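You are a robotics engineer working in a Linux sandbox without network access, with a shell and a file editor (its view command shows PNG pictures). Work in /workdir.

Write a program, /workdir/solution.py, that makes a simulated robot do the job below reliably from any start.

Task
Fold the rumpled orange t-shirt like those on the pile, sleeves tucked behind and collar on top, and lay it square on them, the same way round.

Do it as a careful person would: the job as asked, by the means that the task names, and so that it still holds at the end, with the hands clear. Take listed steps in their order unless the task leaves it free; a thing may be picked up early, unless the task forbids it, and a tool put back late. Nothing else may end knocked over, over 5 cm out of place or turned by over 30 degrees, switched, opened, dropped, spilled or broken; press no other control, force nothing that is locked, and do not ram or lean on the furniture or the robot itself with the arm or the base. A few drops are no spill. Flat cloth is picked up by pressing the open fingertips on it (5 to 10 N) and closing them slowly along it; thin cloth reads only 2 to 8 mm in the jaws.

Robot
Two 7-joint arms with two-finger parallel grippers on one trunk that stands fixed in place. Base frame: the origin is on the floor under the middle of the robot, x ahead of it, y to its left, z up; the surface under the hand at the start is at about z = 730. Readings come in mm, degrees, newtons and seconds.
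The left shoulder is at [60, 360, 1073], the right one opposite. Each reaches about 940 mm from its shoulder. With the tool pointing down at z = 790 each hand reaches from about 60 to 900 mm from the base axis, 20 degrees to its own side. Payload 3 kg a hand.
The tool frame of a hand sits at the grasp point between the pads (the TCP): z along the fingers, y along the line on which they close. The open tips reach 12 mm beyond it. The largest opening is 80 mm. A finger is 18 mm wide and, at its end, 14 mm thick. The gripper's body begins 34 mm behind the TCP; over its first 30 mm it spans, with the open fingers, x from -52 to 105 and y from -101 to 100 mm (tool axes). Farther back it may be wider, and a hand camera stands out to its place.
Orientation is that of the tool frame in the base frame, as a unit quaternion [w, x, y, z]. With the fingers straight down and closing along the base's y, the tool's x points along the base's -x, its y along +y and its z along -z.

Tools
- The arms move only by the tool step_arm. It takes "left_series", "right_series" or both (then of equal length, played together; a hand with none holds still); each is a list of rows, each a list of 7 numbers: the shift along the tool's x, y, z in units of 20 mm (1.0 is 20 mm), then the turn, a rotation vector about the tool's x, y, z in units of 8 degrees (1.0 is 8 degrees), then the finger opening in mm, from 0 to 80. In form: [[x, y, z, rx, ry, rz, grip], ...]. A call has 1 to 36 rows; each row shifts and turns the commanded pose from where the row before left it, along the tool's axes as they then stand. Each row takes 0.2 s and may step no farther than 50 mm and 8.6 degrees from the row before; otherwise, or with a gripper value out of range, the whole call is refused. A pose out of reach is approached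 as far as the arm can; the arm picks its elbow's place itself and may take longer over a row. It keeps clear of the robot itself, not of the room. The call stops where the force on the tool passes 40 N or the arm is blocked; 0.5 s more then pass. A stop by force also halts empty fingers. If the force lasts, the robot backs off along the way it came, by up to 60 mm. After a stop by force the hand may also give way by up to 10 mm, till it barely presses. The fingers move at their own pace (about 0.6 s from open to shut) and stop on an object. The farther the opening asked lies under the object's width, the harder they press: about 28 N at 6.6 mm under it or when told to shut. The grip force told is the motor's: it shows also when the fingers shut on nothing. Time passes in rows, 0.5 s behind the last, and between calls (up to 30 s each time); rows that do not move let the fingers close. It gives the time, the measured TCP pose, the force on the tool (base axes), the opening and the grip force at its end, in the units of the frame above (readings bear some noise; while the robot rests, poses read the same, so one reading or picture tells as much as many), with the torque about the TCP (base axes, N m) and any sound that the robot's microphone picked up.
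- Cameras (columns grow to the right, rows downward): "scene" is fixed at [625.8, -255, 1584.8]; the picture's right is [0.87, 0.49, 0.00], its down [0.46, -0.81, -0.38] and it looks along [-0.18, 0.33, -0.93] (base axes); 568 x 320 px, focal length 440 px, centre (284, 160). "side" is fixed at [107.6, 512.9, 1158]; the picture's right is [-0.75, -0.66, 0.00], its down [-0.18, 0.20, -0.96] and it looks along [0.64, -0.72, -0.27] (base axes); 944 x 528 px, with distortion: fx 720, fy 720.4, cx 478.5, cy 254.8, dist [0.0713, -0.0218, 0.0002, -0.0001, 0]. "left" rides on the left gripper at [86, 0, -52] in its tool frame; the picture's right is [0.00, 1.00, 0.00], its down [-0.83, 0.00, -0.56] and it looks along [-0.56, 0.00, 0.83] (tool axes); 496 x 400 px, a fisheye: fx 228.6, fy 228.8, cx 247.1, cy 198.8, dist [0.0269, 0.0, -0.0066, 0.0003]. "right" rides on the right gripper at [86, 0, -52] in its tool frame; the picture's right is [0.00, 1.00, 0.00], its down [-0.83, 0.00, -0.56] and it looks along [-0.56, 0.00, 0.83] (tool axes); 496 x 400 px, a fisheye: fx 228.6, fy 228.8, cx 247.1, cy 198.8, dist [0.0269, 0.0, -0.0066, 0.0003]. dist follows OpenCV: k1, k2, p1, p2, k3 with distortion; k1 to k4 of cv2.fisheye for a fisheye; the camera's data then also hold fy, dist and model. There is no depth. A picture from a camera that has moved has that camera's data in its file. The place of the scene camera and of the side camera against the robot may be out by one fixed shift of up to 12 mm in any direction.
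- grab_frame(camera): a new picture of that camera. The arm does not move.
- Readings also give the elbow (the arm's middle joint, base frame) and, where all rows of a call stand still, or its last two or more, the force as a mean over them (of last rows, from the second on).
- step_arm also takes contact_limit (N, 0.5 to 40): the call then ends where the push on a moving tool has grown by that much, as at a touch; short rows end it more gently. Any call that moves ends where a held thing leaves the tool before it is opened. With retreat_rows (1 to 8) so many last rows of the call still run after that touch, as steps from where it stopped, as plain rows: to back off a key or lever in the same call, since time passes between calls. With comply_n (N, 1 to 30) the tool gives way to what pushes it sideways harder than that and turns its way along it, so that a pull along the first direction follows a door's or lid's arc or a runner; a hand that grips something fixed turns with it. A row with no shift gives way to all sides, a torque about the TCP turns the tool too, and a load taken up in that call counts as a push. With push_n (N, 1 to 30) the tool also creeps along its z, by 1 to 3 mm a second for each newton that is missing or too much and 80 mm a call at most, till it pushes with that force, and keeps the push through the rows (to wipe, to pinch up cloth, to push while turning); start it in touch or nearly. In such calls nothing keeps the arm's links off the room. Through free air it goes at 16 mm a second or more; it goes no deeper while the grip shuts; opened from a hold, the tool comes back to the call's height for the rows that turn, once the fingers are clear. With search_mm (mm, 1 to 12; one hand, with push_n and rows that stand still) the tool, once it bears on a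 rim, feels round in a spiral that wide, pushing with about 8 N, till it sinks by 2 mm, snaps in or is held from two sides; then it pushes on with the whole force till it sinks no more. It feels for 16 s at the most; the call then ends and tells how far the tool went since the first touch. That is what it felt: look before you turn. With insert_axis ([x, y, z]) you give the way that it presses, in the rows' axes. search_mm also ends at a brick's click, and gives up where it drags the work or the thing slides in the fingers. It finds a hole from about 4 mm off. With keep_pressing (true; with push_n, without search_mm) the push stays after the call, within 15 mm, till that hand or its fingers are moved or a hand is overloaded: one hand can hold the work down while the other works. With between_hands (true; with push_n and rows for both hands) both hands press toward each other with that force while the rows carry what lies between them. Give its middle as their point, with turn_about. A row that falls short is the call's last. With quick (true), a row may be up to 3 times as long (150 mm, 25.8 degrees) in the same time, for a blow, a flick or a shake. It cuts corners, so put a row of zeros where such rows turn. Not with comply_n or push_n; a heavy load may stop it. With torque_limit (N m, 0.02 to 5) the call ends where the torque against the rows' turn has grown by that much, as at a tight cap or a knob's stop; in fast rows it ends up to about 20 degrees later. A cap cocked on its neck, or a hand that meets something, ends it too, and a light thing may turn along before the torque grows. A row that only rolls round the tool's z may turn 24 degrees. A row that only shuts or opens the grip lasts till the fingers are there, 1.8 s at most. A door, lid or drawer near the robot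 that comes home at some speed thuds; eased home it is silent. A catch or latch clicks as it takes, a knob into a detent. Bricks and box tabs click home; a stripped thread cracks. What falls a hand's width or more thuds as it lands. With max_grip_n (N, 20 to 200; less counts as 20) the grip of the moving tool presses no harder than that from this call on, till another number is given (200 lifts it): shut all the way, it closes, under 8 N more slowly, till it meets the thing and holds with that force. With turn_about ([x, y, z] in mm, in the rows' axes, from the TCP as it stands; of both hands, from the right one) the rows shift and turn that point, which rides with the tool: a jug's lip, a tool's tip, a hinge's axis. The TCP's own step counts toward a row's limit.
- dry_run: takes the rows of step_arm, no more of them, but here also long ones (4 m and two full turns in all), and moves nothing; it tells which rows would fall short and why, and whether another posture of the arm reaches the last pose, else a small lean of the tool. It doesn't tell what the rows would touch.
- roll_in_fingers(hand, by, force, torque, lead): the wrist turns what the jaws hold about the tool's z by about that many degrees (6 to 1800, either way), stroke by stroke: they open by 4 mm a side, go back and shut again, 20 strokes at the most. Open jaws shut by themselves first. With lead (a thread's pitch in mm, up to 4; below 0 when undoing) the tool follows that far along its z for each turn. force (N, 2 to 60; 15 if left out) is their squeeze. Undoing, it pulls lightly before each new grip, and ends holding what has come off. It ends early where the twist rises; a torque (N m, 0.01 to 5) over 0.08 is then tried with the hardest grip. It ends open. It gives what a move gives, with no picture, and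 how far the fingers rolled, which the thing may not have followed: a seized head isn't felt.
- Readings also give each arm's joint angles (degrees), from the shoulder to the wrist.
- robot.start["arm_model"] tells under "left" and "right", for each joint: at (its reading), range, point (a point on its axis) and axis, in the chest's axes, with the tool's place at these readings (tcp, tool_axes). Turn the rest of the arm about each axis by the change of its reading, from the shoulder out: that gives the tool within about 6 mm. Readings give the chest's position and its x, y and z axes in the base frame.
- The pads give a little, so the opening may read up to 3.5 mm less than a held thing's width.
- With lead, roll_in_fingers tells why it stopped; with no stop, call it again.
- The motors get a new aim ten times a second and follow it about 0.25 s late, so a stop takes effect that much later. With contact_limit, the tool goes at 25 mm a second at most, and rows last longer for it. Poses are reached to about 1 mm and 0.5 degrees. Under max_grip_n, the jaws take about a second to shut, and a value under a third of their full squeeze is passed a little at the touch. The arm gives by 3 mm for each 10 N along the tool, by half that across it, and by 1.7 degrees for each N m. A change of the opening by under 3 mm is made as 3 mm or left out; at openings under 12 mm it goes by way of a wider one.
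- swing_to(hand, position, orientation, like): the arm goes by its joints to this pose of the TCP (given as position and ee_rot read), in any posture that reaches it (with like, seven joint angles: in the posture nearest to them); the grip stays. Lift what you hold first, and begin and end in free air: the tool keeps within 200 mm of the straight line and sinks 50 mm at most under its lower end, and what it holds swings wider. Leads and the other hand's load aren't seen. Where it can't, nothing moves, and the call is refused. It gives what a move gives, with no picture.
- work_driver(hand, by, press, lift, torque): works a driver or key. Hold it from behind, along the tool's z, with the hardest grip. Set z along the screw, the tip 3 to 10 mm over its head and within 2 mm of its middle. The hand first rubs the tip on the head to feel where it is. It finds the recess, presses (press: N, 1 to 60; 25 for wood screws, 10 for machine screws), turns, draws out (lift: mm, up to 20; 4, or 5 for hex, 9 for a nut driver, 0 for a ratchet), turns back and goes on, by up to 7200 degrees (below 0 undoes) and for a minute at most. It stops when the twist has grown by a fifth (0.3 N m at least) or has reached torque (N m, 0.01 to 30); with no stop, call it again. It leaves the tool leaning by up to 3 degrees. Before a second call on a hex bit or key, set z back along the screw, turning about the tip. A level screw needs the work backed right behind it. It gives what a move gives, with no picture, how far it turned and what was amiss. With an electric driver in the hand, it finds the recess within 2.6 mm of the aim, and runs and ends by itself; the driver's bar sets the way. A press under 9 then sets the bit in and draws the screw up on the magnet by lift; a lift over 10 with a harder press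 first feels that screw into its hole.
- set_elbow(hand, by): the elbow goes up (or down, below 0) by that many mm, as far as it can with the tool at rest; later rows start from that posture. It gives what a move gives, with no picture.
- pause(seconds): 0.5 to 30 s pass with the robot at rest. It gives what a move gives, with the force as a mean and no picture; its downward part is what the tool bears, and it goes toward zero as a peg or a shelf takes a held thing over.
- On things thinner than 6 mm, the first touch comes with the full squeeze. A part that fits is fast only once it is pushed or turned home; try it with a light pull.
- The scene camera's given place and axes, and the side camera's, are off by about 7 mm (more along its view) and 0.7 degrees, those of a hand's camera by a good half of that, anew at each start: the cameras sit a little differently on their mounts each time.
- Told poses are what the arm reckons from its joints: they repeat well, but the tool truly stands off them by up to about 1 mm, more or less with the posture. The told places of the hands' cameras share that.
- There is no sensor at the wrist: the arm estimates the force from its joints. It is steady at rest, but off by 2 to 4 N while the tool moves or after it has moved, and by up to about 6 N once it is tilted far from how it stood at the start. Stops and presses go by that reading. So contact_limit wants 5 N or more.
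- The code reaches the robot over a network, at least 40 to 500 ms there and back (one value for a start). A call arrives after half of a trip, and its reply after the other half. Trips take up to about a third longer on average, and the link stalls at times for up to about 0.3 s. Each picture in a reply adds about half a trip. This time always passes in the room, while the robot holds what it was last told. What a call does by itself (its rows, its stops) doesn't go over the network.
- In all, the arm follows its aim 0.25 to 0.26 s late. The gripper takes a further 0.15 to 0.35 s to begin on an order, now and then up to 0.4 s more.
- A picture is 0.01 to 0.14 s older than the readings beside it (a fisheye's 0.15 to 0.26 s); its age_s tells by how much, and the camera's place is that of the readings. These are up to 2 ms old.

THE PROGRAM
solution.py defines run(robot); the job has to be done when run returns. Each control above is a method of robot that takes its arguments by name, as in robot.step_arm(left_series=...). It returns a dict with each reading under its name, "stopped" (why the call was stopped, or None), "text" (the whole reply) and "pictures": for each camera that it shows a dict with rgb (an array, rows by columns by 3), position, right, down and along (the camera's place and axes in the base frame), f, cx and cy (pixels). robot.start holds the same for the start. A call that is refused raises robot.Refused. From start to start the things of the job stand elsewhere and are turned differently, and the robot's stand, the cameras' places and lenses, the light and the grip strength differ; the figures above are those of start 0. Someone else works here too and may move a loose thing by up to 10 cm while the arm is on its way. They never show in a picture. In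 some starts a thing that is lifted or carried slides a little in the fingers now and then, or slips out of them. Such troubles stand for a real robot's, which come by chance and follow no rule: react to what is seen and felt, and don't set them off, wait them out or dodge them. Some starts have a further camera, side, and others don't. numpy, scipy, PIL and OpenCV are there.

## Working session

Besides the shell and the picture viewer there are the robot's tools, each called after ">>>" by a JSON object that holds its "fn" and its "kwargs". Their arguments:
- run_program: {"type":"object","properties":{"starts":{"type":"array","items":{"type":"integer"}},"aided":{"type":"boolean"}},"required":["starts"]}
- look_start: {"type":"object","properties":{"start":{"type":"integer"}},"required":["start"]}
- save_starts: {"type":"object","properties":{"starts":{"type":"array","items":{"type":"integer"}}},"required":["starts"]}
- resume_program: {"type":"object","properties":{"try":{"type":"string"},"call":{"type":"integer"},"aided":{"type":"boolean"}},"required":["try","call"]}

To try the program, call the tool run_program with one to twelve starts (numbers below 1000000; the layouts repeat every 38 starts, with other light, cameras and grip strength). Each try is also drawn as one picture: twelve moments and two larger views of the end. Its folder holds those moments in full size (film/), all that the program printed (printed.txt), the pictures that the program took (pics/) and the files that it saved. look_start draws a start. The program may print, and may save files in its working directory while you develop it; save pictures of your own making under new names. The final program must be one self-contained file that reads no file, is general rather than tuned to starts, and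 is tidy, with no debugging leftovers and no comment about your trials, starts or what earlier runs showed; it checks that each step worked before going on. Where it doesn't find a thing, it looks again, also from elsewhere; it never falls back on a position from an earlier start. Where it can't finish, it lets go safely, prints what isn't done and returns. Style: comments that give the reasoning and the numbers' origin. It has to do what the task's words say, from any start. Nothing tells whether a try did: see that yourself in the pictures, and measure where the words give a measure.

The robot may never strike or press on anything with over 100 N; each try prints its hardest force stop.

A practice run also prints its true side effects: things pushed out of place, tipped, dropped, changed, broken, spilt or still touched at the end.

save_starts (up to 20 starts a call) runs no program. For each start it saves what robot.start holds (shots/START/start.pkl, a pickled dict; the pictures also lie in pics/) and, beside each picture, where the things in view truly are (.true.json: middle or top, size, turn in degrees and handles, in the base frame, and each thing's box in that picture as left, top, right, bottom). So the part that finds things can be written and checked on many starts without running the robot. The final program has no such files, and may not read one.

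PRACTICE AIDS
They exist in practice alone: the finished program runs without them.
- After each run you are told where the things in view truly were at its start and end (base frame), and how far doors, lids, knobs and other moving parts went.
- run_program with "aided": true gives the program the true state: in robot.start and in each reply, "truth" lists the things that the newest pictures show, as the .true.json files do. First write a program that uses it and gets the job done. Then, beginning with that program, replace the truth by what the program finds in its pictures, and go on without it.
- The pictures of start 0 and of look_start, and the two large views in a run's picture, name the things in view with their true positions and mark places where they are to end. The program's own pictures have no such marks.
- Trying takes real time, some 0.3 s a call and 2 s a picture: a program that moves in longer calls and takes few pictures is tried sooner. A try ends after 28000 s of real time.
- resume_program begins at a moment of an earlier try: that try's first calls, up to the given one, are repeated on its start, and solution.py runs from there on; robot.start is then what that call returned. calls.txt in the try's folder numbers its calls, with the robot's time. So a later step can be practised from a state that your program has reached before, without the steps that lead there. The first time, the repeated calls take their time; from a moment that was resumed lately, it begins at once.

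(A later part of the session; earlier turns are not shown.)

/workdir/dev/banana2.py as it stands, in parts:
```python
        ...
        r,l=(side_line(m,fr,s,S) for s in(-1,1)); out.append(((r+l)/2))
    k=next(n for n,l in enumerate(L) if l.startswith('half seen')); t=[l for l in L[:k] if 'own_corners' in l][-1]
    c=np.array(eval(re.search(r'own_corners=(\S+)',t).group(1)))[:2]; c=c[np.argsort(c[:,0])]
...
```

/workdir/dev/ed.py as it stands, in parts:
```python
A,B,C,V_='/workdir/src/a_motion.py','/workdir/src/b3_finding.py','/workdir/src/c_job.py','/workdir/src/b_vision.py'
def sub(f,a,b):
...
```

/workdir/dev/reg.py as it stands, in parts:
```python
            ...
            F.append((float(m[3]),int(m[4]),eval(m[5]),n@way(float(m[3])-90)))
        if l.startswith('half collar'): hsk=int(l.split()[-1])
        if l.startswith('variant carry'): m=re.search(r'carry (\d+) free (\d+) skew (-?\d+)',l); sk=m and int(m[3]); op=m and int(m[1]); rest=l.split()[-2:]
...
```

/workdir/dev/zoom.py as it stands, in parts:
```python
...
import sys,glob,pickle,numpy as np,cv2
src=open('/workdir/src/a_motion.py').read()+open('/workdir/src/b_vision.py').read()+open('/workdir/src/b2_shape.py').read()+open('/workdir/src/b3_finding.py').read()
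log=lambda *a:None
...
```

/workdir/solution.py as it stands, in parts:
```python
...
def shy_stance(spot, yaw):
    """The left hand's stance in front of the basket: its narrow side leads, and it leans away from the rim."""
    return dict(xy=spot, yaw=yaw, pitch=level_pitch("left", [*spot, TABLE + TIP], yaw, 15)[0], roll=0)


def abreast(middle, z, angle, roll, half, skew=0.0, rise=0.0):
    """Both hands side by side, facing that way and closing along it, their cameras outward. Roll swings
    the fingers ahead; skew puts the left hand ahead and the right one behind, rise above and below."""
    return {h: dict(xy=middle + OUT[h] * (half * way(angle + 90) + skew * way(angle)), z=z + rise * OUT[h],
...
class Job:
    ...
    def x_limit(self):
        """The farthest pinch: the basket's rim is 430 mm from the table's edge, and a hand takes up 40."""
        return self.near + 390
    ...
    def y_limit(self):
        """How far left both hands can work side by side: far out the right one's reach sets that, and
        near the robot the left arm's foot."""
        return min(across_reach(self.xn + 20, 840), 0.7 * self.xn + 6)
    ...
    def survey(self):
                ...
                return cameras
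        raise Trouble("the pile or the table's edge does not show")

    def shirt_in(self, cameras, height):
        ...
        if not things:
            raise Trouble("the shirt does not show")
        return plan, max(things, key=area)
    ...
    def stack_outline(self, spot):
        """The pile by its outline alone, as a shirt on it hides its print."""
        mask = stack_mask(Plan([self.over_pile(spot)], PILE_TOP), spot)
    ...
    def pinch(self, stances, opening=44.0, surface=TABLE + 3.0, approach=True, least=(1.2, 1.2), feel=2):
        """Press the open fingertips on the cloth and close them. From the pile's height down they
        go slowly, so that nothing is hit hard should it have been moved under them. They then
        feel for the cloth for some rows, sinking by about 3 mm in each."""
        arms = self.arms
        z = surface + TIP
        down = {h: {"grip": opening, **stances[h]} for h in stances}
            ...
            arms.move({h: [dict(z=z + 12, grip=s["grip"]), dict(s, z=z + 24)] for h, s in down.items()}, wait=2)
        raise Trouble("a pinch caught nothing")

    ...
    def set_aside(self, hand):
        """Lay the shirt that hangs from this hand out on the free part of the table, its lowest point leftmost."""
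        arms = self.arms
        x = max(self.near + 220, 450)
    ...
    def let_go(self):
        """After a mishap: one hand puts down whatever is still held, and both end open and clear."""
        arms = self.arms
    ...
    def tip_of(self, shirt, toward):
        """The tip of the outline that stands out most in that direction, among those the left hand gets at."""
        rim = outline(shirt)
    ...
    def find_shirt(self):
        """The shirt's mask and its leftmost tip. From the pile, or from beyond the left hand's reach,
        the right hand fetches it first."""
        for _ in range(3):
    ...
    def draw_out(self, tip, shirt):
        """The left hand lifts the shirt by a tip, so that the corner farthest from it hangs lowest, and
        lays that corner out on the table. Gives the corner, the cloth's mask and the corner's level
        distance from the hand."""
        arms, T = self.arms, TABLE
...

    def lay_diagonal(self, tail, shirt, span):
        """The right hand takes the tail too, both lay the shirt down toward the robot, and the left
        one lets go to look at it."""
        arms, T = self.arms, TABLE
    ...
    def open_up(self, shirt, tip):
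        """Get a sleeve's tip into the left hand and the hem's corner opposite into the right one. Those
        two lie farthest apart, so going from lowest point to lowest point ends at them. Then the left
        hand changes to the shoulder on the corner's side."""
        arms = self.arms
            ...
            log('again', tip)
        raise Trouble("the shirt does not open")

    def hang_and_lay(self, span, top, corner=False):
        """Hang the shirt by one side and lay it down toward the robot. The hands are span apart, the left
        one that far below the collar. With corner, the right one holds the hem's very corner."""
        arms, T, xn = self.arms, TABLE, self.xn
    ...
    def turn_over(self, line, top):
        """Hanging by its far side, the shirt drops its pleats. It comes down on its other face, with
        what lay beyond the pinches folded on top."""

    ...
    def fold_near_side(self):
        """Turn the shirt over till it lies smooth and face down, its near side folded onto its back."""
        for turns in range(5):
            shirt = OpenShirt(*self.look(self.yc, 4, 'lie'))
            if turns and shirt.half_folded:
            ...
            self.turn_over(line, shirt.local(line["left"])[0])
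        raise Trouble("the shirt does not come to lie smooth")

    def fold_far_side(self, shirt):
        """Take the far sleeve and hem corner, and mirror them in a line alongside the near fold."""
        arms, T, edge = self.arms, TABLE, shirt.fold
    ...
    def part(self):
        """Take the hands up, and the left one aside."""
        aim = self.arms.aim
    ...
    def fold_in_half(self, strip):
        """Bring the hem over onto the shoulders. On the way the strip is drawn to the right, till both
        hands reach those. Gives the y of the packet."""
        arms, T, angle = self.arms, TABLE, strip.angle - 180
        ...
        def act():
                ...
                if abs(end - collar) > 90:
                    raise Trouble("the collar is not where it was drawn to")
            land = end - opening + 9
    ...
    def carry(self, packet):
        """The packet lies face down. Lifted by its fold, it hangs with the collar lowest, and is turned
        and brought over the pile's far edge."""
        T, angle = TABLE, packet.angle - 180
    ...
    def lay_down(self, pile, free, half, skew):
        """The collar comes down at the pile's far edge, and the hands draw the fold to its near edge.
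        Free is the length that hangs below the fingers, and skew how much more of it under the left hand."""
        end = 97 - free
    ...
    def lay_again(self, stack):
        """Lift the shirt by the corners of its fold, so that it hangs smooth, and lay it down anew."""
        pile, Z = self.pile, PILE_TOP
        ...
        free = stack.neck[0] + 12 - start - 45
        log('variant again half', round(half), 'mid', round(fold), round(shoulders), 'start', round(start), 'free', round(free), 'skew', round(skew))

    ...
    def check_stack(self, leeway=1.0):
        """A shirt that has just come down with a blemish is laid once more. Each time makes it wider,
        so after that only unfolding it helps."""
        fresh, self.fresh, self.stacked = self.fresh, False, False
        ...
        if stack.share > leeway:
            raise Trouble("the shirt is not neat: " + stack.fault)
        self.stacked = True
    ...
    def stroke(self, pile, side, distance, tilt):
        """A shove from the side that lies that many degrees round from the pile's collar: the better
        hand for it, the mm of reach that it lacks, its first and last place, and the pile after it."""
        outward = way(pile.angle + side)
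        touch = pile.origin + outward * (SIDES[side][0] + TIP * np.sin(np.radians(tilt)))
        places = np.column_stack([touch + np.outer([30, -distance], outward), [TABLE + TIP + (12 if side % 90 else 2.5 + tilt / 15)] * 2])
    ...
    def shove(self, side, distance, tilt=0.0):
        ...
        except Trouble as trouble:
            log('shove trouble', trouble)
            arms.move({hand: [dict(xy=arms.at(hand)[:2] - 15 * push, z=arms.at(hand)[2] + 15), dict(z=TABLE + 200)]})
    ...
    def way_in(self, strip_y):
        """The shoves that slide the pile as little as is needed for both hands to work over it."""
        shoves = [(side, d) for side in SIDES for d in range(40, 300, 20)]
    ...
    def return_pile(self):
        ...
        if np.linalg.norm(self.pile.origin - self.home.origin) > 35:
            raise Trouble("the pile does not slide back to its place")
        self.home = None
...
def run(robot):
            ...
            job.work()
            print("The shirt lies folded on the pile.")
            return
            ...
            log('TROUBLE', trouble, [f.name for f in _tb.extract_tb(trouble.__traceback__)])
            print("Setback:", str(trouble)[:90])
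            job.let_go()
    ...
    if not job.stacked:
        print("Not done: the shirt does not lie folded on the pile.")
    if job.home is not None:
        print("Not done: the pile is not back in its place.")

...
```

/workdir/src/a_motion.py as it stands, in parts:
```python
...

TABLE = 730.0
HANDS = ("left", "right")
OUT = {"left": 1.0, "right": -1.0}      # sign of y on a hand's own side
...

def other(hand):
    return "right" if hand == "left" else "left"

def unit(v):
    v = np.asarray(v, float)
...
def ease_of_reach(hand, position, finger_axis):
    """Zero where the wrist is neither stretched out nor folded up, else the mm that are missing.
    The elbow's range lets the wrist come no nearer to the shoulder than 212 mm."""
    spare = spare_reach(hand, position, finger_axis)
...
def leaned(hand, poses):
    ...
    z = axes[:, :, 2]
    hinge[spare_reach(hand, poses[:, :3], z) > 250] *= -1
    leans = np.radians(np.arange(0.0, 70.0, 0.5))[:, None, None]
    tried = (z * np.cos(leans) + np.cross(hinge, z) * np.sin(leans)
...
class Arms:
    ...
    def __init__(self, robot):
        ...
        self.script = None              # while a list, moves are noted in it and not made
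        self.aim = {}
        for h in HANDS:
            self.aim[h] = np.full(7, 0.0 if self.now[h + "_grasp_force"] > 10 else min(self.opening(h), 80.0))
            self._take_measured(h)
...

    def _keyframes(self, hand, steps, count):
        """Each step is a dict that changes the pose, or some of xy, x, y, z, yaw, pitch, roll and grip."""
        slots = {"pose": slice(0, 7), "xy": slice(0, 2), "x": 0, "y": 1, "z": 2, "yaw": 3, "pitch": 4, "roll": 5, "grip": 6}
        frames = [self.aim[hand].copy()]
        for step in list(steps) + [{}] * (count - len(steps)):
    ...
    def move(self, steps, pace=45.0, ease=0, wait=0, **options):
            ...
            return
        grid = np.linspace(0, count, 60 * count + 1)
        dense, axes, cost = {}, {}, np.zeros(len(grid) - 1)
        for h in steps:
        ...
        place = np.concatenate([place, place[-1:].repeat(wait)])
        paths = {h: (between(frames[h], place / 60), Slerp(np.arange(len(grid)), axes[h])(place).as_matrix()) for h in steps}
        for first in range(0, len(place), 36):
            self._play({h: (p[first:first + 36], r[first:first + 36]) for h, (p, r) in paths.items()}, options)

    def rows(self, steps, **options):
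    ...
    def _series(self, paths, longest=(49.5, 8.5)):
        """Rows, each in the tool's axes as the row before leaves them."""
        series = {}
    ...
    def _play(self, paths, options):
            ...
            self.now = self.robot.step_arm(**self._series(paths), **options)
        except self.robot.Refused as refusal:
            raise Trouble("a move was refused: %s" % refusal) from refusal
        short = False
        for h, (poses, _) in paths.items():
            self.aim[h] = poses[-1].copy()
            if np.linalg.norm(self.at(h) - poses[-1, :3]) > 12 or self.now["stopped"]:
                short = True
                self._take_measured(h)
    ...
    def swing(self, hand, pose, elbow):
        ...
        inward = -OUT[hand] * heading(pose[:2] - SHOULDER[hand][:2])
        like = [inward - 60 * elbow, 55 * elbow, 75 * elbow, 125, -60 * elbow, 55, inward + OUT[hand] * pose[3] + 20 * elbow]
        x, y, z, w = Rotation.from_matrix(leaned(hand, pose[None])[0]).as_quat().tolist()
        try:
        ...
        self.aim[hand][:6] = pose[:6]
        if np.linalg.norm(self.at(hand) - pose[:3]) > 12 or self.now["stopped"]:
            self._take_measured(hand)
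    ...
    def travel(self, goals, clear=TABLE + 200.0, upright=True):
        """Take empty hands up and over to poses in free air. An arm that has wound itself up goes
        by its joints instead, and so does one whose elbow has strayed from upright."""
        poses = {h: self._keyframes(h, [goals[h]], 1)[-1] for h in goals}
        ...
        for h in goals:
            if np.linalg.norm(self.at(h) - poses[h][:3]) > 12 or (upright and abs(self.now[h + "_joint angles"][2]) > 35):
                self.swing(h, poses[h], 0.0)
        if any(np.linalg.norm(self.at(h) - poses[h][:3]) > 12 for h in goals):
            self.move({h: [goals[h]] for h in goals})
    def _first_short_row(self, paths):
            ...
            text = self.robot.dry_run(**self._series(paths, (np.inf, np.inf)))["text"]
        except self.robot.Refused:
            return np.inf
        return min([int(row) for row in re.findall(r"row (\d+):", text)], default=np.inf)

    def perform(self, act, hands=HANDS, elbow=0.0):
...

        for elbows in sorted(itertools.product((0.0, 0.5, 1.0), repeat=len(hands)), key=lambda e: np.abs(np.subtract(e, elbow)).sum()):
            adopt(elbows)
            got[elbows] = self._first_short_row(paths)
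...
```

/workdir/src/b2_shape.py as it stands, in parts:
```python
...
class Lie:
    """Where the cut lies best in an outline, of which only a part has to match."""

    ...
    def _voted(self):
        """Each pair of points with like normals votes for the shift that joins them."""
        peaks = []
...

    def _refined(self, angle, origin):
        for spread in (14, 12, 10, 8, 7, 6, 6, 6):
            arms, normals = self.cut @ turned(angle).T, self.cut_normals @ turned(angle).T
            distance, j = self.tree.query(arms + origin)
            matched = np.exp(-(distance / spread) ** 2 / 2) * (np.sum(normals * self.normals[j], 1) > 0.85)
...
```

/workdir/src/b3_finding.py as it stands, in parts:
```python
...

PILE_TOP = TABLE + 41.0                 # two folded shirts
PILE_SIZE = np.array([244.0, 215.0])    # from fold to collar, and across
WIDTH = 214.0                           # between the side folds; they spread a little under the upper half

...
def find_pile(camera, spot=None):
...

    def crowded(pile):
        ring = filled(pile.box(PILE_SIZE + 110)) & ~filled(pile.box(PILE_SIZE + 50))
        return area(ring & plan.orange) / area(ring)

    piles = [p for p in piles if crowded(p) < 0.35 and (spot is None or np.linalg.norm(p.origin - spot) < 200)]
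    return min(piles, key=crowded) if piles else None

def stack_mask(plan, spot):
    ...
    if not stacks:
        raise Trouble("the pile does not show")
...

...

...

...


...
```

```bash
cd /workdir && cat dev/score.py; python3 dev/score.py 031; python3 dev/score.py 030; cat dev/neck.py; python3 dev/neck.py 031
```

```text
"true end state in the pile's frame, from the last logged picture"
import sys,glob,re,numpy as np
def way(a): return np.array([np.cos(np.radians(a)),np.sin(np.radians(a))])
for d in sorted(glob.glob(f'/workdir/runs/{sys.argv[1]}_start*'),key=lambda d:int(d.split('start')[1])):
    L=[l for l in open(d+'/log.txt') if ' pic ' in l and 'corners' in l and ' P[' in l]
    if not L: continue
    l=L[-1]; g=lambda k:np.array(eval(re.search(r'\b'+k+r'=(\S+)',l).group(1)),float)
    P=re.findall(r'P(\[[-\d,]+\])(-?\d+)',l)[0]; o=np.array(eval(P[0])); a=float(P[1])
    f=lambda p:np.column_stack([(np.atleast_2d(p)[:,:2]-o)@way(a),(np.atleast_2d(p)[:,:2]-o)@way(a+90),np.atleast_2d(p)[:,2]-771]).round().astype(int)
    c=f(g('corners')); c=c[np.argsort(np.arctan2(c[:,1],c[:,0]))]
    print(d.split('start')[1],'corners',str(c.tolist()).replace(' ',''),'top',g('top_z')-771,'hem',str(f(g('own_corners'))[:2].tolist()).replace(' ',''),'neck',f(g('neck'))[0],g('lies_open'))
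0 corners [[-81,722,133],[-88,479,-33],[-179,713,41],[-148,430,-27]] top 254.0 hem [[-97,470,-39],[-108,499,-35]] neck [-158  698  169] 0.2
2 corners [[-219,573,-38],[-362,652,178],[-224,322,-37],[-313,329,-28]] top 252.0 hem [[-243,551,-36],[-268,343,-30]] neck [-273  518   10] 0.26
6 corners [[-130,-114,20],[91,-123,4],[86,107,7],[-123,100,17]] top 45.0 hem [[83,47,15],[71,-95,2]] neck [113  -2   2] 0.31
7 corners [[-84,357,-27],[-333,593,-39],[-564,558,-39],[-304,116,-6]] top 18.0 hem [[-284,349,-38],[-278,148,-4]] neck [-284  557  -39] 0.62
10 corners [[-116,-114,25],[110,-123,3],[109,92,7],[-120,107,12]] top 35.0 hem [[66,87,12],[55,-75,12]] neck [ 99 -12   2] 0.31
12 corners [[-209,717,-32],[-164,463,-11],[-359,687,-21],[-223,403,-10]] top 38.0 hem [[-271,747,-39],[-301,659,-40]] neck [-154  507   -5] 0.26
13 corners [[-107,-95,23],[109,-103,11],[114,106,13],[-110,102,18]] top 39.0 hem [[88,77,6],[87,-77,2]] neck [121  11  -1] 0.28
17 corners [[326,441,-31],[174,358,-29],[232,610,-34],[138,491,-20]] top 35.0 hem [[256,561,-13],[247,596,-39]] neck [270 489 -12] 0.2
21 corners [[116,488,-29],[97,607,-21],[-84,540,-24],[-68,396,-18]] top 53.0 hem [[46,594,-30],[69,565,-39]] neck [-75 411 -14] 0.19
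25 corners [[-89,426,-37],[-338,656,-27],[-515,583,-25],[-296,164,-3]] top 7.0 hem [[-283,177,-4],[-194,472,-14]] neck [-289  624  -39] 0.59
27 corners [[-126,-98,33],[91,-112,17],[86,106,32],[-119,110,17]] top 38.0 hem [[53,113,-14],[79,-87,4]] neck [100  -5   2] 0.3
35 corners [[-116,-115,15],[106,-115,3],[102,93,9],[-128,94,18]] top 34.0 hem [[56,91,9],[60,-70,10]] neck [118  -5   2] 0.31
1 corners [[-116,-101,23],[91,-125,-1],[105,104,1],[-112,108,17]] top 38.0 hem [[102,66,11],[96,-106,1]] neck [118   3   2] 0.3
2 corners [[-388,655,152],[-406,630,207],[-235,359,-28],[-346,333,-30]] top 248.0 hem [[-275,318,-30],[-242,354,-22]] neck [-406  631  198] 0.19
10 corners [[158,344,-39],[13,658,-39],[-223,708,-37],[-159,214,3]] top 11.0 hem [[-146,214,-4],[-1,404,-39]] neck [ 42 606 -39] 0.61
21 corners [[146,430,-30],[130,783,-39],[-68,911,-36],[-213,427,-8]] top 13.0 hem [[25,539,-39],[-175,402,-9]] neck [140 723 -39] 0.69
24 corners [[-104,-117,17],[102,-121,5],[106,83,10],[-118,97,20]] top 38.0 hem [[64,104,0],[66,-94,7]] neck [115  -1   2] 0.3
26 corners [[-119,-106,17],[84,-113,7],[87,109,28],[-141,100,18]] top 41.0 hem [[53,94,7],[82,-65,17]] neck [103  -5   2] 0.3
28 corners [[-127,-113,9],[84,-120,4],[85,117,18],[-138,102,12]] top 36.0 hem [[54,76,7],[77,-72,2]] neck [102  -6   2] 0.31
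31 corners [[-104,-120,24],[106,-110,7],[74,113,3],[-123,86,26]] top 40.0 hem [[81,73,9],[85,-95,11]] neck [119   1   2] 0.29
34 corners [[-115,-102,18],[91,-100,26],[76,121,-1],[-127,93,24]] top 39.0 hem [[78,97,10],[89,-80,2]] neck [109  -4   2] 0.28
35 corners [[-255,600,-38],[-216,352,-39],[-566,562,-23],[-401,148,-3]] top 16.0 hem [[-422,342,-40],[-559,561,-32]] neck [-258  308  -38] 0.5
36 corners [[-105,-110,20],[103,-109,5],[121,88,14],[-113,84,24]] top 40.0 hem [[80,89,15],[87,-71,2]] neck [122 -16  -2] 0.29
37 corners [[-116,-121,27],[90,-118,-8],[90,111,19],[-128,110,6]] top 36.0 hem [[66,89,10],[82,-109,-11]] neck [113   0   2] 0.32
"true neck and corners in each measured strip and packet frame (across: + is the near side), and at the end (+ is left)"
import sys,glob,re,numpy as np
def way(a): return np.array([np.cos(np.radians(a)),np.sin(np.radians(a))])
for d in sorted(glob.glob(f'/workdir/runs/{sys.argv[1]}_start*'),key=lambda d:int(d.split('start')[1])):
    out=[];last=None;n=0;P=None
    for l in open(d+'/log.txt'):
        if ' pic ' in l:
            if 'own_corners' in l: last=l
            if ' P[' in l: P=re.findall(r'P(\[[-\d,]+\])(-?\d+)',l)[0]
        g=lambda k:np.array(eval(re.search(r'\b'+k+r'=(\S+)',last).group(1)),float)
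        if l.startswith('lie') and l.strip().endswith('True'): span=re.search(r'span (\[.*\])',l).group(1).replace('.','').replace('  ',' ')
        if l.startswith('far left'): out.append(span)
        if l.startswith('folded'):
            n+=1
            if n==2: continue
            m=re.match(r'folded \[\s*(\S+)\s+(\S+)\] (\S+) length (\d+)',l); o=np.array([float(m[1]),float(m[2])]); a=float(m[3])
            f=lambda p:np.column_stack([(np.atleast_2d(p)[:,:2]-o)@way(a),(np.atleast_2d(p)[:,:2]-o)@way(a+90)]).round().astype(int)
            c=f(g('own_corners')); c=np.vstack([c[:2][np.argsort(c[:2,1])],c[2:]])
            out.append(f"| {a:5.1f} L{m[4]} neck {str(f(g('neck'))[0].tolist()):11s} hem {str(c[:2].tolist()).replace(' ',''):23s}")
        if l.startswith('variant carry'): out.append('skew '+l.split()[-1])
        if l.startswith('stack'):
            out.append(f"| end {(g('neck')[:2]-eval(P[0]))@way(float(P[1])+90):.0f}"); break
    print('%2s'%d.split('start')[1],*out)
 0 [99 99 90] |  89.5 L486 neck [229, 1]    hem [[-232,-74],[-233,45]]  |  87.5 L261 neck [112, 3]    hem [[97,-67],[90,51]]      skew -8 | end 12
 2 [100 95 100] |  90.5 L466 neck [224, -13]  hem [[-228,-61],[-232,45]]  |  91.2 L229 neck [100, -16]  hem [[109,-58],[112,48]]    skew -5 | end 20
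 6 [98 95 96] |  91.4 L484 neck [233, 3]    hem [[-231,-56],[-234,74]]  |  91.6 L246 neck [110, -1]   hem [[120,-41],[103,79]]    skew -5 | end 3
 7 [ 93 87 110] |  93.1 L480 neck [231, -11]  hem [[-233,-56],[-229,74]]  |  97.7 L244 neck [110, -13]  hem [[108,-58],[101,73]]    skew 3 | end 4
10 [ 95 85 103] |  92.0 L475 neck [234, 2]    hem [[-225,-53],[-224,59]]  |  94.2 L246 neck [116, 1]    hem [[92,-62],[100,48]]     skew 6 | end -14
12 [104 97 99] |  94.1 L482 neck [234, -15]  hem [[-234,-99],[-220,74]]  |  94.1 L242 neck [112, -17]  hem [[110,-103],[92,73]]    skew 2 | end 8
13 [105 98 108] |  92.3 L464 neck [237, -11]  hem [[-223,-59],[-223,71]]  |  91.6 L223 neck [110, -9]   hem [[123,-61],[107,81]]    skew -3 | end 14
17 [106 106 103] |  91.5 L479 neck [224, 2]    hem [[-239,-52],[-236,79]]  |  95.3 L238 neck [103, 4]    hem [[97,-72],[106,59]]     skew 5 | end -27
21 [104 95 101] |  90.7 L472 neck [233, -11]  hem [[-230,-63],[-227,51]]  |  86.8 L234 neck [109, -9]   hem [[108,-51],[108,73]]    skew -4 | end 13
25
27 [94 89 92] |  91.2 L464 neck [229, -2]   hem [[-230,-80],[-231,66]]  |  93.0 L228 neck [101, -6]   hem [[110,-100],[114,67]]   skew 6 | end -4
35 [ 99 93 102] |  93.2 L480 neck [232, -9]   hem [[-233,-50],[-229,68]]  |  98.2 L251 neck [115, -7]   hem [[92,-79],[105,62]]     skew 2 | end -4
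```

```bash
cd /workdir && mkdir -p dev/src031 && cp src/*.py dev/src031/ && PYTHONPATH=dev python3 - <<'E'
from ed import *
A_='src/a_motion.py'; BV='src/b_vision.py'; B2='src/b2_shape.py'; B3='src/b3_finding.py'
s=open(A_).read()
open(A_,'w').write('''"""Fold the rumpled t-shirt like those on the pile and lay it square on them.

1. Open it. Hung from a tip, the corner farthest from that tip hangs lowest, so going from lowest
   point to lowest point brings a shoulder and a corner of the hem into the hands.
2. Hang it by a line down one side and lay it down again. Each time, pleats drop out and what lay
   beyond the pinches is folded over. That goes on till it lies face down, its near side folded in.
3. Fold the far side in, and the hem up onto the shoulders.
4. Lift the packet by its fold and lay it on the pile, collar up. If both hands cannot work over
   the pile, it is slid within their reach first, and back to its place afterwards.

Each step is checked by the opening of the jaws or in the pictures of the hands' cameras. If one
fails, the hands let go and the job begins anew from what lies on the table.
Lengths are in mm and angles in degrees, in the base frame.
"""
'''+s)
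sub(A_,'TABLE = 730.0\n','TABLE = 730.0                           # this and the next few are from the robot\'s description\n')
between(A_,'def other(hand):','def unit(v):','')
sub(A_,'''    The elbow's range lets the wrist come no nearer to the shoulder than 212 mm."""''','''    The elbow's range lets the wrist come no nearer to the shoulder than 212 mm; both limits get a margin."""''')
sub(A_,'''    hinge[spare_reach(hand, poses[:, :3], z) > 250] *= -1
''','''    hinge[spare_reach(hand, poses[:, :3], z) > 250] *= -1       # in the inner half of the reach, the other way
''')
sub(A_,'''        self.aim = {}
        for h in HANDS:
''','''        self.aim = {}                   # the pose that each hand was last sent to
        for h in HANDS:
''')
sub(A_,'''        slots = {"pose": slice(0, 7), "xy": slice(0, 2), "x": 0, "y": 1, "z": 2, "yaw": 3, "pitch": 4, "roll": 5, "grip": 6}
''','''        slots = dict(pose=slice(0, 7), xy=slice(0, 2), x=0, y=1, z=2, yaw=3, pitch=4, roll=5, grip=6)
''')
sub(A_,'''        grid = np.linspace(0, count, 60 * count + 1)
''','''        # Each step is cut into 60 pieces, and the rows are spread over what those take of a row's limits.
        grid = np.linspace(0, count, 60 * count + 1)
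''')
sub(A_,'''        paths = {h: (between(frames[h], place / 60), Slerp(np.arange(len(grid)), axes[h])(place).as_matrix()) for h in steps}
        for first in range(0, len(place), 36):
''','''        paths = {h: (between(frames[h], place / 60), Slerp(np.arange(len(grid)), axes[h])(place).as_matrix())
                 for h in steps}
        for first in range(0, len(place), 36):      # a call takes 36 rows
''')
sub(A_,'''        """Rows, each in the tool's axes as the row before leaves them."""''','''        """Rows, each in the tool's axes as the row before leaves them, and just within a row's limits."""''')
sub(A_,'''            if np.linalg.norm(self.at(h) - poses[-1, :3]) > 12 or self.now["stopped"]:
''','''            if self._missed(h, poses[-1]) or self.now["stopped"]:
''')
sub(A_,'''    def _keyframes(self, hand, steps, count):''','''    def _missed(self, hand, pose):
        """The arm gives by up to 12 mm before the force stop at 40 N; more means that it did not get there."""
        return np.linalg.norm(self.at(hand) - pose[:3]) > 12

    def _keyframes(self, hand, steps, count):''')
sub(A_,'''        like = [inward - 60 * elbow, 55 * elbow, 75 * elbow, 125, -60 * elbow, 55, inward + OUT[hand] * pose[3] + 20 * elbow]
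''','''        # The first joint points the arm at the place, and the last one takes that turn back. The other
        # angles are about those of an arm over the table; they only have to be nearest to the right posture.
        like = [inward - 60 * elbow, 55 * elbow, 75 * elbow, 125, -60 * elbow, 55,
                inward + OUT[hand] * pose[3] + 20 * elbow]
''')
sub(A_,'''        except self.robot.Refused as refusal:
            log('swing refused', refusal)
''','''        except self.robot.Refused:
            log('swing refused')
''')
sub(A_,'if np.linalg.norm(self.at(hand) - pose[:3]) > 12 or self.now["stopped"]:','if self._missed(hand, pose) or self.now["stopped"]:')
sub(A_,'''by its joints instead, and so does one whose elbow has strayed from upright."""''','''by its joints instead, and so does one whose elbow (the third joint) has strayed from upright."""''')
sub(A_,'if np.linalg.norm(self.at(h) - poses[h][:3]) > 12 or (upright','if self._missed(h, poses[h]) or (upright')
sub(A_,'if any(np.linalg.norm(self.at(h) - poses[h][:3]) > 12 for h in goals):','if any(self._missed(h, poses[h]) for h in goals):')
sub(A_,'''        for elbows in sorted(itertools.product((0.0, 0.5, 1.0), repeat=len(hands)), key=lambda e: np.abs(np.subtract(e, elbow)).sum()):
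''','''        choices = itertools.product((0.0, 0.5, 1.0), repeat=len(hands))
        for elbows in sorted(choices, key=lambda e: np.abs(np.subtract(e, elbow)).sum()):
''')

# ---- vision
sub(BV,'''    inside = (angle < 1.02) & ''','''    # Beyond 1.02 rad from the axis only the picture's corners are left, which resolve little.
    inside = (angle < 1.02) & ''')
sub(BV,'''    """Colours as shares of the grey table's, which takes out exposure and colour cast."""''','''    """Colours as shares of the grey table's, which takes out exposure and colour cast. The table is
    the brighter half of what has little colour."""''')
sub(BV,'''        printed = grown(self.cream''','''        # The print counts as cloth where it lies near cloth, so that it leaves no gap at an edge.
        printed = grown(self.cream''')
sub(BV,'''            if area(mask & self.orange) > 2500:
''','''            if area(mask & self.orange) > 2500:      # less is a glint on the wicker
''')
sub(BV,'''        colours = [(red < -0.2) & (yellow > 0.2), (red < 0.1) & (yellow < -0.25), (red > 0.72) & (yellow < 0.36), (red > 0.25) & (yellow < -0.25)]
''','''        # Each limit lies between a dot's colour and that of the cloth or the cream ground.
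        colours = [(red < -0.2) & (yellow > 0.2), (red < 0.1) & (yellow < -0.25),
                   (red > 0.72) & (yellow < 0.36), (red > 0.25) & (yellow < -0.25)]
''')
sub(BV,'''        for green in spots[0]:
''','''        for green in spots[0]:          # the other dots are at most 73 mm from the green one
''')

# ---- shape
sub(B2,'''    """Where the cut lies best in an outline, of which only a part has to match."""''','''    """Where the cut lies best in an outline, of which only a part has to match. The score is about
    the mm of outline that do: 500 to 700 with one side folded in, and under 350 for a heap."""''')
sub(B2,'''        """Each pair of points with like normals votes for the shift that joins them."""''','''        """At each turn, each pair of points with like normals votes for the shift that joins them.
        Gives the turns and shifts with the most votes."""''')
sub(B2,'''    def _refined(self, angle, origin):
''','''    def _refined(self, angle, origin):
        """Draw the cut onto the outline by least squares, heeding ever nearer points only. A turn is
        counted as the mm that it makes 200 mm out, about the shirt's half width."""
''')

# ---- finding
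sub(B3,'''    def crowded(pile):
''','''    def crowded(pile):      # the share of cloth in a ring from 25 to 55 mm outside its edges
''')
sub(B3,'''    piles = [p for p in piles if crowded''','''    # A pile that was seen before may have been moved by 100 mm since, or have gone astray in a shove.
    piles = [p for p in piles if crowded''')
sub(B3,'''def stack_mask(plan, spot):
''','''def stack_mask(plan, spot):
    """The pile with all that lies on it."""
''')
sub(B3,'''        self.tip = np.argmin(''','''        # The collar's far tip is the highest point round 57 mm out; the hem's corners lie farthest diagonally.
        self.tip = np.argmin(''')
sub(B3,'''        self.smooth = self.length > 472''','''        smooth = self.length > 472''')
between(B3,'        stations = np.arange(70.0, 421.0, 50.0)','    def line(self','''        stations = np.arange(70.0, 421.0, 50.0)
        fold = np.array([self.aside[abs(down - s) < 5].min(initial=0) for s in stations])
        slope, offset = np.polyfit(stations, fold, 1)
        self.fold = Frame(self.place(0, offset), self.angle + np.degrees(slope))
        bow = abs(fold - offset - slope * stations).max()
        # How far the near fold is off its place, going by the collar, the far sleeve and the hem. The collar
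        # may end 25 mm off the middle, and the later steps use up some of that. A sleeve may lie askew.
        marks = [self.edge[self.tip], self.sleeve, self.corner]
        self.off = self.fold.local(marks)[:, 1] - [NECK[1], SLEEVE_TIP[1], HALF_WIDTH] - NEAR_FOLD
        self.half_folded = smooth and not self.face_up and bow < 14 and np.all(abs(self.off) < [16, 50, 19])
        log('lie', round(self.score), round(self.angle), 'up', self.face_up, 'length', round(self.length), 'wedge', round(wedge), 'hem', round(hem), smooth, 'bow', round(bow), 'span', (self.off + NEAR_FOLD).round(), self.half_folded)

''')
sub(B3,'''WIDTH = 214.0 ''','''NEAR_FOLD = 98.0                        # from the middle line; a fold made by hanging is full, and widens when laid on
WIDTH = 214.0 ''')
sub(B3,'''        return {"left": top + 16''','''        # 16 mm in from the edge, the whole width of a finger (18 mm) is on the cloth.
        return {"left": top + 16''')
sub(B3,'''        stations = np.linspace(25 - self.length / 2, self.length / 2 - 65, 7)
''','''        stations = np.linspace(25 - self.length / 2, self.length / 2 - 65, 7)   # short of the sloping shoulders
''')
sub(B3,'''        end, collar = np.percentile(''','''        # A hundredth of the area is a strip of about 3 mm, so a stray corner does not count as the end.
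        end, collar = np.percentile(''')
between(B3,'        self.widest = abs(','def far_end(','''        log('folded', self.origin.round(), round(self.angle, 1), 'length', round(self.length), 'widths', self.widths.round().astype(int).tolist())
        # The size may be 25 mm off the pile's in the end, and the width grows by about 8 mm till then.
        if abs(self.length - length) > 22 or abs(self.widths - 207).max() > 29 or abs(self.angle - 90) > 15:
            raise Trouble("the fold came out crooked")


''')
sub(B3,'''    fine, coarse = (cv2.GaussianBlur(np.log(plan.light) * plain, (0, 0), blur / CELL)
                    / np.maximum(cv2.GaussianBlur(plain.astype(np.float32), (0, 0), blur / CELL), 1e-3) for blur in (2, 8))
''','''    fine, coarse = (cv2.GaussianBlur(np.log(plan.light) * plain, (0, 0), blur / CELL)
                    / np.maximum(cv2.GaussianBlur(plain.astype(np.float32), (0, 0), blur / CELL), 1e-3)
                    for blur in (2, 8))
''')
sub(B3,'''        whole = np.where(filled(Frame(pile.place(0, 200), pile.angle).box([600, 400])), from_left, self.mask)
''','''        left_half = filled(Frame(pile.place(0, 200), pile.angle).box([600, 400]))
        whole = np.where(left_half, from_left, self.mask)
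''')
between(B3,'        # The collar is too faint','        self.blemished','''        # The collar is too faint to be found, but keeps its place against the print within 5 mm.
        self.neck = pile.local(middle) + [94.0 - 0.6 * angle, 25.0 + 1.2 * angle]
        chest = filled(Frame(pile.place(-10, 0), pile.angle).box([160, 180]))
        # What is amiss, its measure, and the limits of a good and of a passable result. Neat means 25 mm
        # for the edges and 15 for what sticks out; the collar's limits leave room for those 5 mm.
        # On smooth cloth the dots keep their pattern within 4 mm; a pleat shifts them by 6 to 10.
        # A crease from end to end covers about 1200 mm2.
        measures = [("it reaches past the pile's edges", overhang.max(), 22, 25),
                    ("something sticks out", max(side.max() - np.median(side) for side in sides), 14, 15),
                    ("its collar is off the middle", abs(self.neck[1]), 16, 21),
                    ("its collar is not at the far edge", abs(self.neck[0] - 110), 20, 22),
                    ("it lies askew", abs(angle), 8, 10),
                    ("its print is pleated", misfit, 4.5, 5.5),
                    ("it is creased", creases(top, chest), 750, 1200)]
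''')
sub(B3,'''PILE_TOP = TABLE + 41.0                 # two folded shirts
''','''PILE_TOP = TABLE + 41.0                 # measured on the pile of two folded shirts, like its size
''')
E
cat > src/c_job.py <<'E'


# ---------------------------------------------------------------- the job

# The places at which the pile can be shoved, by the degrees round from its collar: four sides and three
# corners. For each, measured on the pile: how far from its middle the TCP is when the open fingertips
# touch, and by how many degrees that side lies askew.
SIDES = {0: (125, -1.5), 90: (108, -4.0), 180: (131, 2.5), -90: (114, 3.0),
         -41: (131, 0.0), 139: (131, 0.0), -139: (131, 0.0)}


def across_reach(x, distance):
    """How far past the robot's middle a hand gets at that x, within that distance of its shoulder."""
    return np.sqrt(distance ** 2 - (x - SHOULDER["left"][0]) ** 2) - SHOULDER["left"][1]


def radius(hand, points):
    """Level distance from a hand's shoulder. At the table a hand works upright from 290 to 790 mm,
    and leaning by 20 degrees out to 850; in the air it can lean more, and gets to about 900."""
    return np.linalg.norm(np.asarray(points) - SHOULDER[hand][:2], axis=-1)


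def shy_stance(spot, yaw):
    """The left hand's stance in front of the basket: its narrow side leads, and it leans away from the rim."""
    return dict(xy=spot, yaw=yaw, pitch=level_pitch("left", [*spot, TABLE + TIP], yaw, 15)[0], roll=0)


def abreast(middle, z, angle, roll, half, skew=0.0, rise=0.0):
    """Both hands side by side, facing that way and closing along it, their cameras outward. Roll swings
    the fingers ahead; skew puts the left hand ahead and the right one behind, rise above and below."""
    return {h: dict(xy=middle + OUT[h] * (half * way(angle + 90) + skew * way(angle)), z=z + rise * OUT[h],
                    roll=roll * OUT[h], yaw=wrap(angle - 90 * OUT[h], -60 * OUT[h])) for h in HANDS}


class Job:
    def __init__(self, robot):
        self.arms = Arms(robot)
        self.near = None                # x of the table's near edge
        self.pile = None
        self.yc = None                  # y of the open shirt's middle
        self.home = None                # where the pile belongs, while it stands elsewhere
        self.carried = False            # the shirt has been over the pile, and may be on it
        self.stacked = False            # it has been laid on the pile
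        self.fresh = False              # and has not been looked at there yet

    # ------------------------------------------------------------ places

    @property
    def xn(self):
        """Near edge of the open shirt. The work keeps to the table's front 430 mm, as the basket is
        behind; where the table is close to the robot, it begins a little farther in."""
        return self.near + np.clip(330 - self.near, 30, 48)

    @property
    def x_limit(self):
        """The farthest pinch: the basket's rim is 430 mm from the table's edge, and a hand takes up 40."""
        return self.near + 390

    @property
    def y_limit(self):
        """How far left both hands can work side by side: far out the right one's reach sets that, and
        near the robot the left arm's foot."""
        return min(across_reach(self.xn + 20, 840), 0.7 * self.xn + 6)

    # ------------------------------------------------------------ looking

    def overview(self, x, y, z=400.0):
        """Both cameras look down toward each other; from 400 mm they take in the whole open shirt."""
        self.arms.travel({h: dict(x=x, y=y + 200 * OUT[h], z=TABLE + z, yaw=-90 * OUT[h], pitch=-5, roll=0, grip=80)
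                          for h in HANDS}, TABLE + 150)
        return [self.arms.picture(h) for h in HANDS]

    def survey(self):
        """Look over the whole table, from farther right and left too while something does not show.
        Gives the shirt's mask, or None if it does not lie beside the pile."""
        for y in (0, -150, 120):
            self.arms.travel({h: dict(x=480, y=y - 70 + 260 * OUT[h], z=TABLE + 490, yaw=0, pitch=-5, roll=0, grip=80)
                              for h in HANDS})
            cameras = [self.arms.picture(h) for h in HANDS] + self.overview(500, y, 470)
            self.near = self.near or find_edge(cameras[2:])
            spot = None if self.pile is None else self.pile.origin
            # The right hand's pictures come first. A shirt on the pile may hide the print that was seen before.
            self.pile = next(filter(None, (find_pile(cameras[k], spot) for k in (1, 3, 0))), self.pile)
            if self.near and self.pile:
                # The hem leaves room for a hand beside the pile, and the collar is in easy reach of the left one.
                self.yc = max(self.pile.leftmost() + 95 + LENGTH / 2, 130, 0.37 * self.xn)
                log('near', self.near, 'pile', self.pile.origin.round(), round(self.pile.angle, 1), 'yc', round(self.yc), 'xn', self.xn)
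                with contextlib.suppress(Trouble):
                    return self.shirt_in(cameras, 8)[1]
                if self.carried:
                    break
        if not (self.near and self.pile):
            raise Trouble("the pile or the table's edge does not show")
        return None

    def shirt_in(self, cameras, height):
        """The plan view at the height of the cloth's edge, and the mask of the cloth beside the pile."""
        corners = self.pile.box(PILE_SIZE + 8)
        screen = np.vstack([np.column_stack([corners, [z] * 4]) for z in (TABLE, PILE_TOP - 6)])
        plan = Plan(cameras, TABLE + height, screen)
        # A heap covers about 30000 mm2; what shows of the pile past its screen, much less.
        things = [mask for mask in (opened(m, 5) for m in plan.garments()) if area(mask) > 20000]
        if not things:
            raise Trouble("the shirt does not show")
        return plan, max(things, key=area)

    def look(self, y, height, tag='look'):
        plan, mask = self.shirt_in(self.overview(max(self.xn + 125, 440), y), height)
        dbg(tag, plan, masks=[mask])
        return mask

    def over_pile(self, spot):
        """A picture from nearly straight above: at this pitch the camera is 63 mm behind the fingers."""
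        spot = np.clip(spot + [0, -20], [400, -900], [800, 0])      # what the right hand reaches at this height
        self.arms.travel({"right": dict(xy=spot, z=TABLE + 340, yaw=90, pitch=-20, roll=0, grip=80)})
        return self.arms.picture("right")

    def locate_pile(self, spot):
        for shift in ((0, 0), (-60, -90), (60, 90)):
            pile = find_pile(self.over_pile(spot + shift), spot)
            if pile is not None:
                log('pile', pile.origin.round(), round(pile.angle, 1))
                self.pile = pile
                return
        raise Trouble("the pile does not show")

    def stack_outline(self, spot):
        """The pile by its outline alone, as a shirt on it hides its print."""
        mask = stack_mask(Plan([self.over_pile(spot)], PILE_TOP), spot)
        middle, _, angle = cv2.minAreaRect(points_of(mask).astype(np.float32))
        return Frame(middle, wrap(angle, self.pile.angle, 90))

    # ------------------------------------------------------------ handling

    def park(self, hand):
        """High up on its own side, out of the other arm's way and view."""
        self.arms.travel({hand: dict(x=430, y=560 * OUT[hand], z=TABLE + 400, yaw=-90 * OUT[hand], pitch=0, roll=0)})

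    def follow(self, stops, **options):
        self.arms.move({h: [stop[h] for stop in stops] for h in HANDS}, **options)

    def pinch(self, stances, opening=44.0, surface=TABLE + 3.0, approach=True, least=(1.2, 1.2), feel=2):
        """Press the open fingertips on the cloth and close them. From the pile's height down they
        go slowly, so that nothing is hit hard should it have been moved under them. They then
        feel for the cloth for some rows, sinking by about 3 mm in each. The wider they open, the more
        layers they gather: one reads up to 2.8 mm, two 3 to 4, and four or more up to 11. A hand that
        has less than its least tries again, wider."""
        arms = self.arms
        z = surface + TIP
        down = {h: {"grip": opening, **stances[h]} for h in stances}
        above = {h: s["xy"] - 130 * np.tan(np.radians(s["pitch"])) * way(s["yaw"]) for h, s in down.items()}
        arms.move({h: [dict(down[h], xy=above[h], z=z + 130)] * approach + [dict(down[h], z=z + 48)] for h in down},
                  ease=1)
        for enough in (least, least, (1.2, 1.2)):
            # A leaning hand touches first with a corner of a fingertip, which is 18 by 14 mm.
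            low = {h: z + 1 + np.abs(arms.axes(h)[2, :2]) @ [9, down[h]["grip"] / 2 + 7] for h in down}
            arms.move({h: [dict(z=low[h])] for h in down}, pace=10, ease=1)
            if arms.script is not None:
                return
            try:
                arms.rows({h: [{}] * feel + [dict(grip=0), {}] for h in down}, push_n=7.0)
            except Trouble:
                # Fingertips that scrape the bare table can trip the force stop; they close without pressing then.
                arms.rows({h: [dict(grip=0), {}] for h in down})
            log('pinched', {h: arms.opening(h) for h in down})
            down = {h: dict(s, grip=min(s["grip"] + 12, 80)) for h, s in down.items()
                    if not enough[HANDS.index(h)] <= arms.opening(h) < 15}
            if not down:
                return
            arms.move({h: [dict(z=z + 12, grip=s["grip"]), dict(s, z=z + 24)] for h, s in down.items()}, wait=2)
        raise Trouble("a pinch caught nothing")

    def pinch_abreast(self, grip, opening, surface, least=3.4, feel=2):
        """So close together, the hands lean apart, by 28 degrees between them. Near the robot the
        left one does the leaning, as the right one's wrist would line up with its forearm."""
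        right = np.clip(0.13 * (grip["right"]["xy"][0] - 370), 0, 20)
        lean = {"left": min(28 - right, 20), "right": right}
        grip = {h: dict(g, grip=opening, pitch=level_pitch(h, [*g["xy"], TABLE + 20], g["yaw"], lean[h])[0])
                for h, g in grip.items()}
        log('abreast', {h: (g['xy'].round().tolist(), g['pitch']) for h, g in grip.items()})
        self.arms.move({h: [dict(g, xy=g["xy"] + [0, 110 * OUT[h]], z=surface + 215), dict(g, z=surface + 95)]
                        for h, g in grip.items()})
        self.pinch(grip, opening, surface, approach=False, least=(least, least), feel=feel)

    def release(self, hands, opening=36.0):
        self.arms.move({h: [dict(grip=opening)] for h in hands})

    def part(self):
        """Take the hands up, and the left one aside."""
        aim = self.arms.aim
        self.arms.move({h: [dict(z=aim[h][2] + 80), dict(y=aim[h][1] + 150 * (h == "left"), z=TABLE + 220, roll=0)]
                        for h in HANDS})

    def set_aside(self, hand):
        """Lay the shirt that hangs from this hand out on the free part of the table, its lowest point
        leftmost. Held by the chest, it hangs about 450 mm low."""
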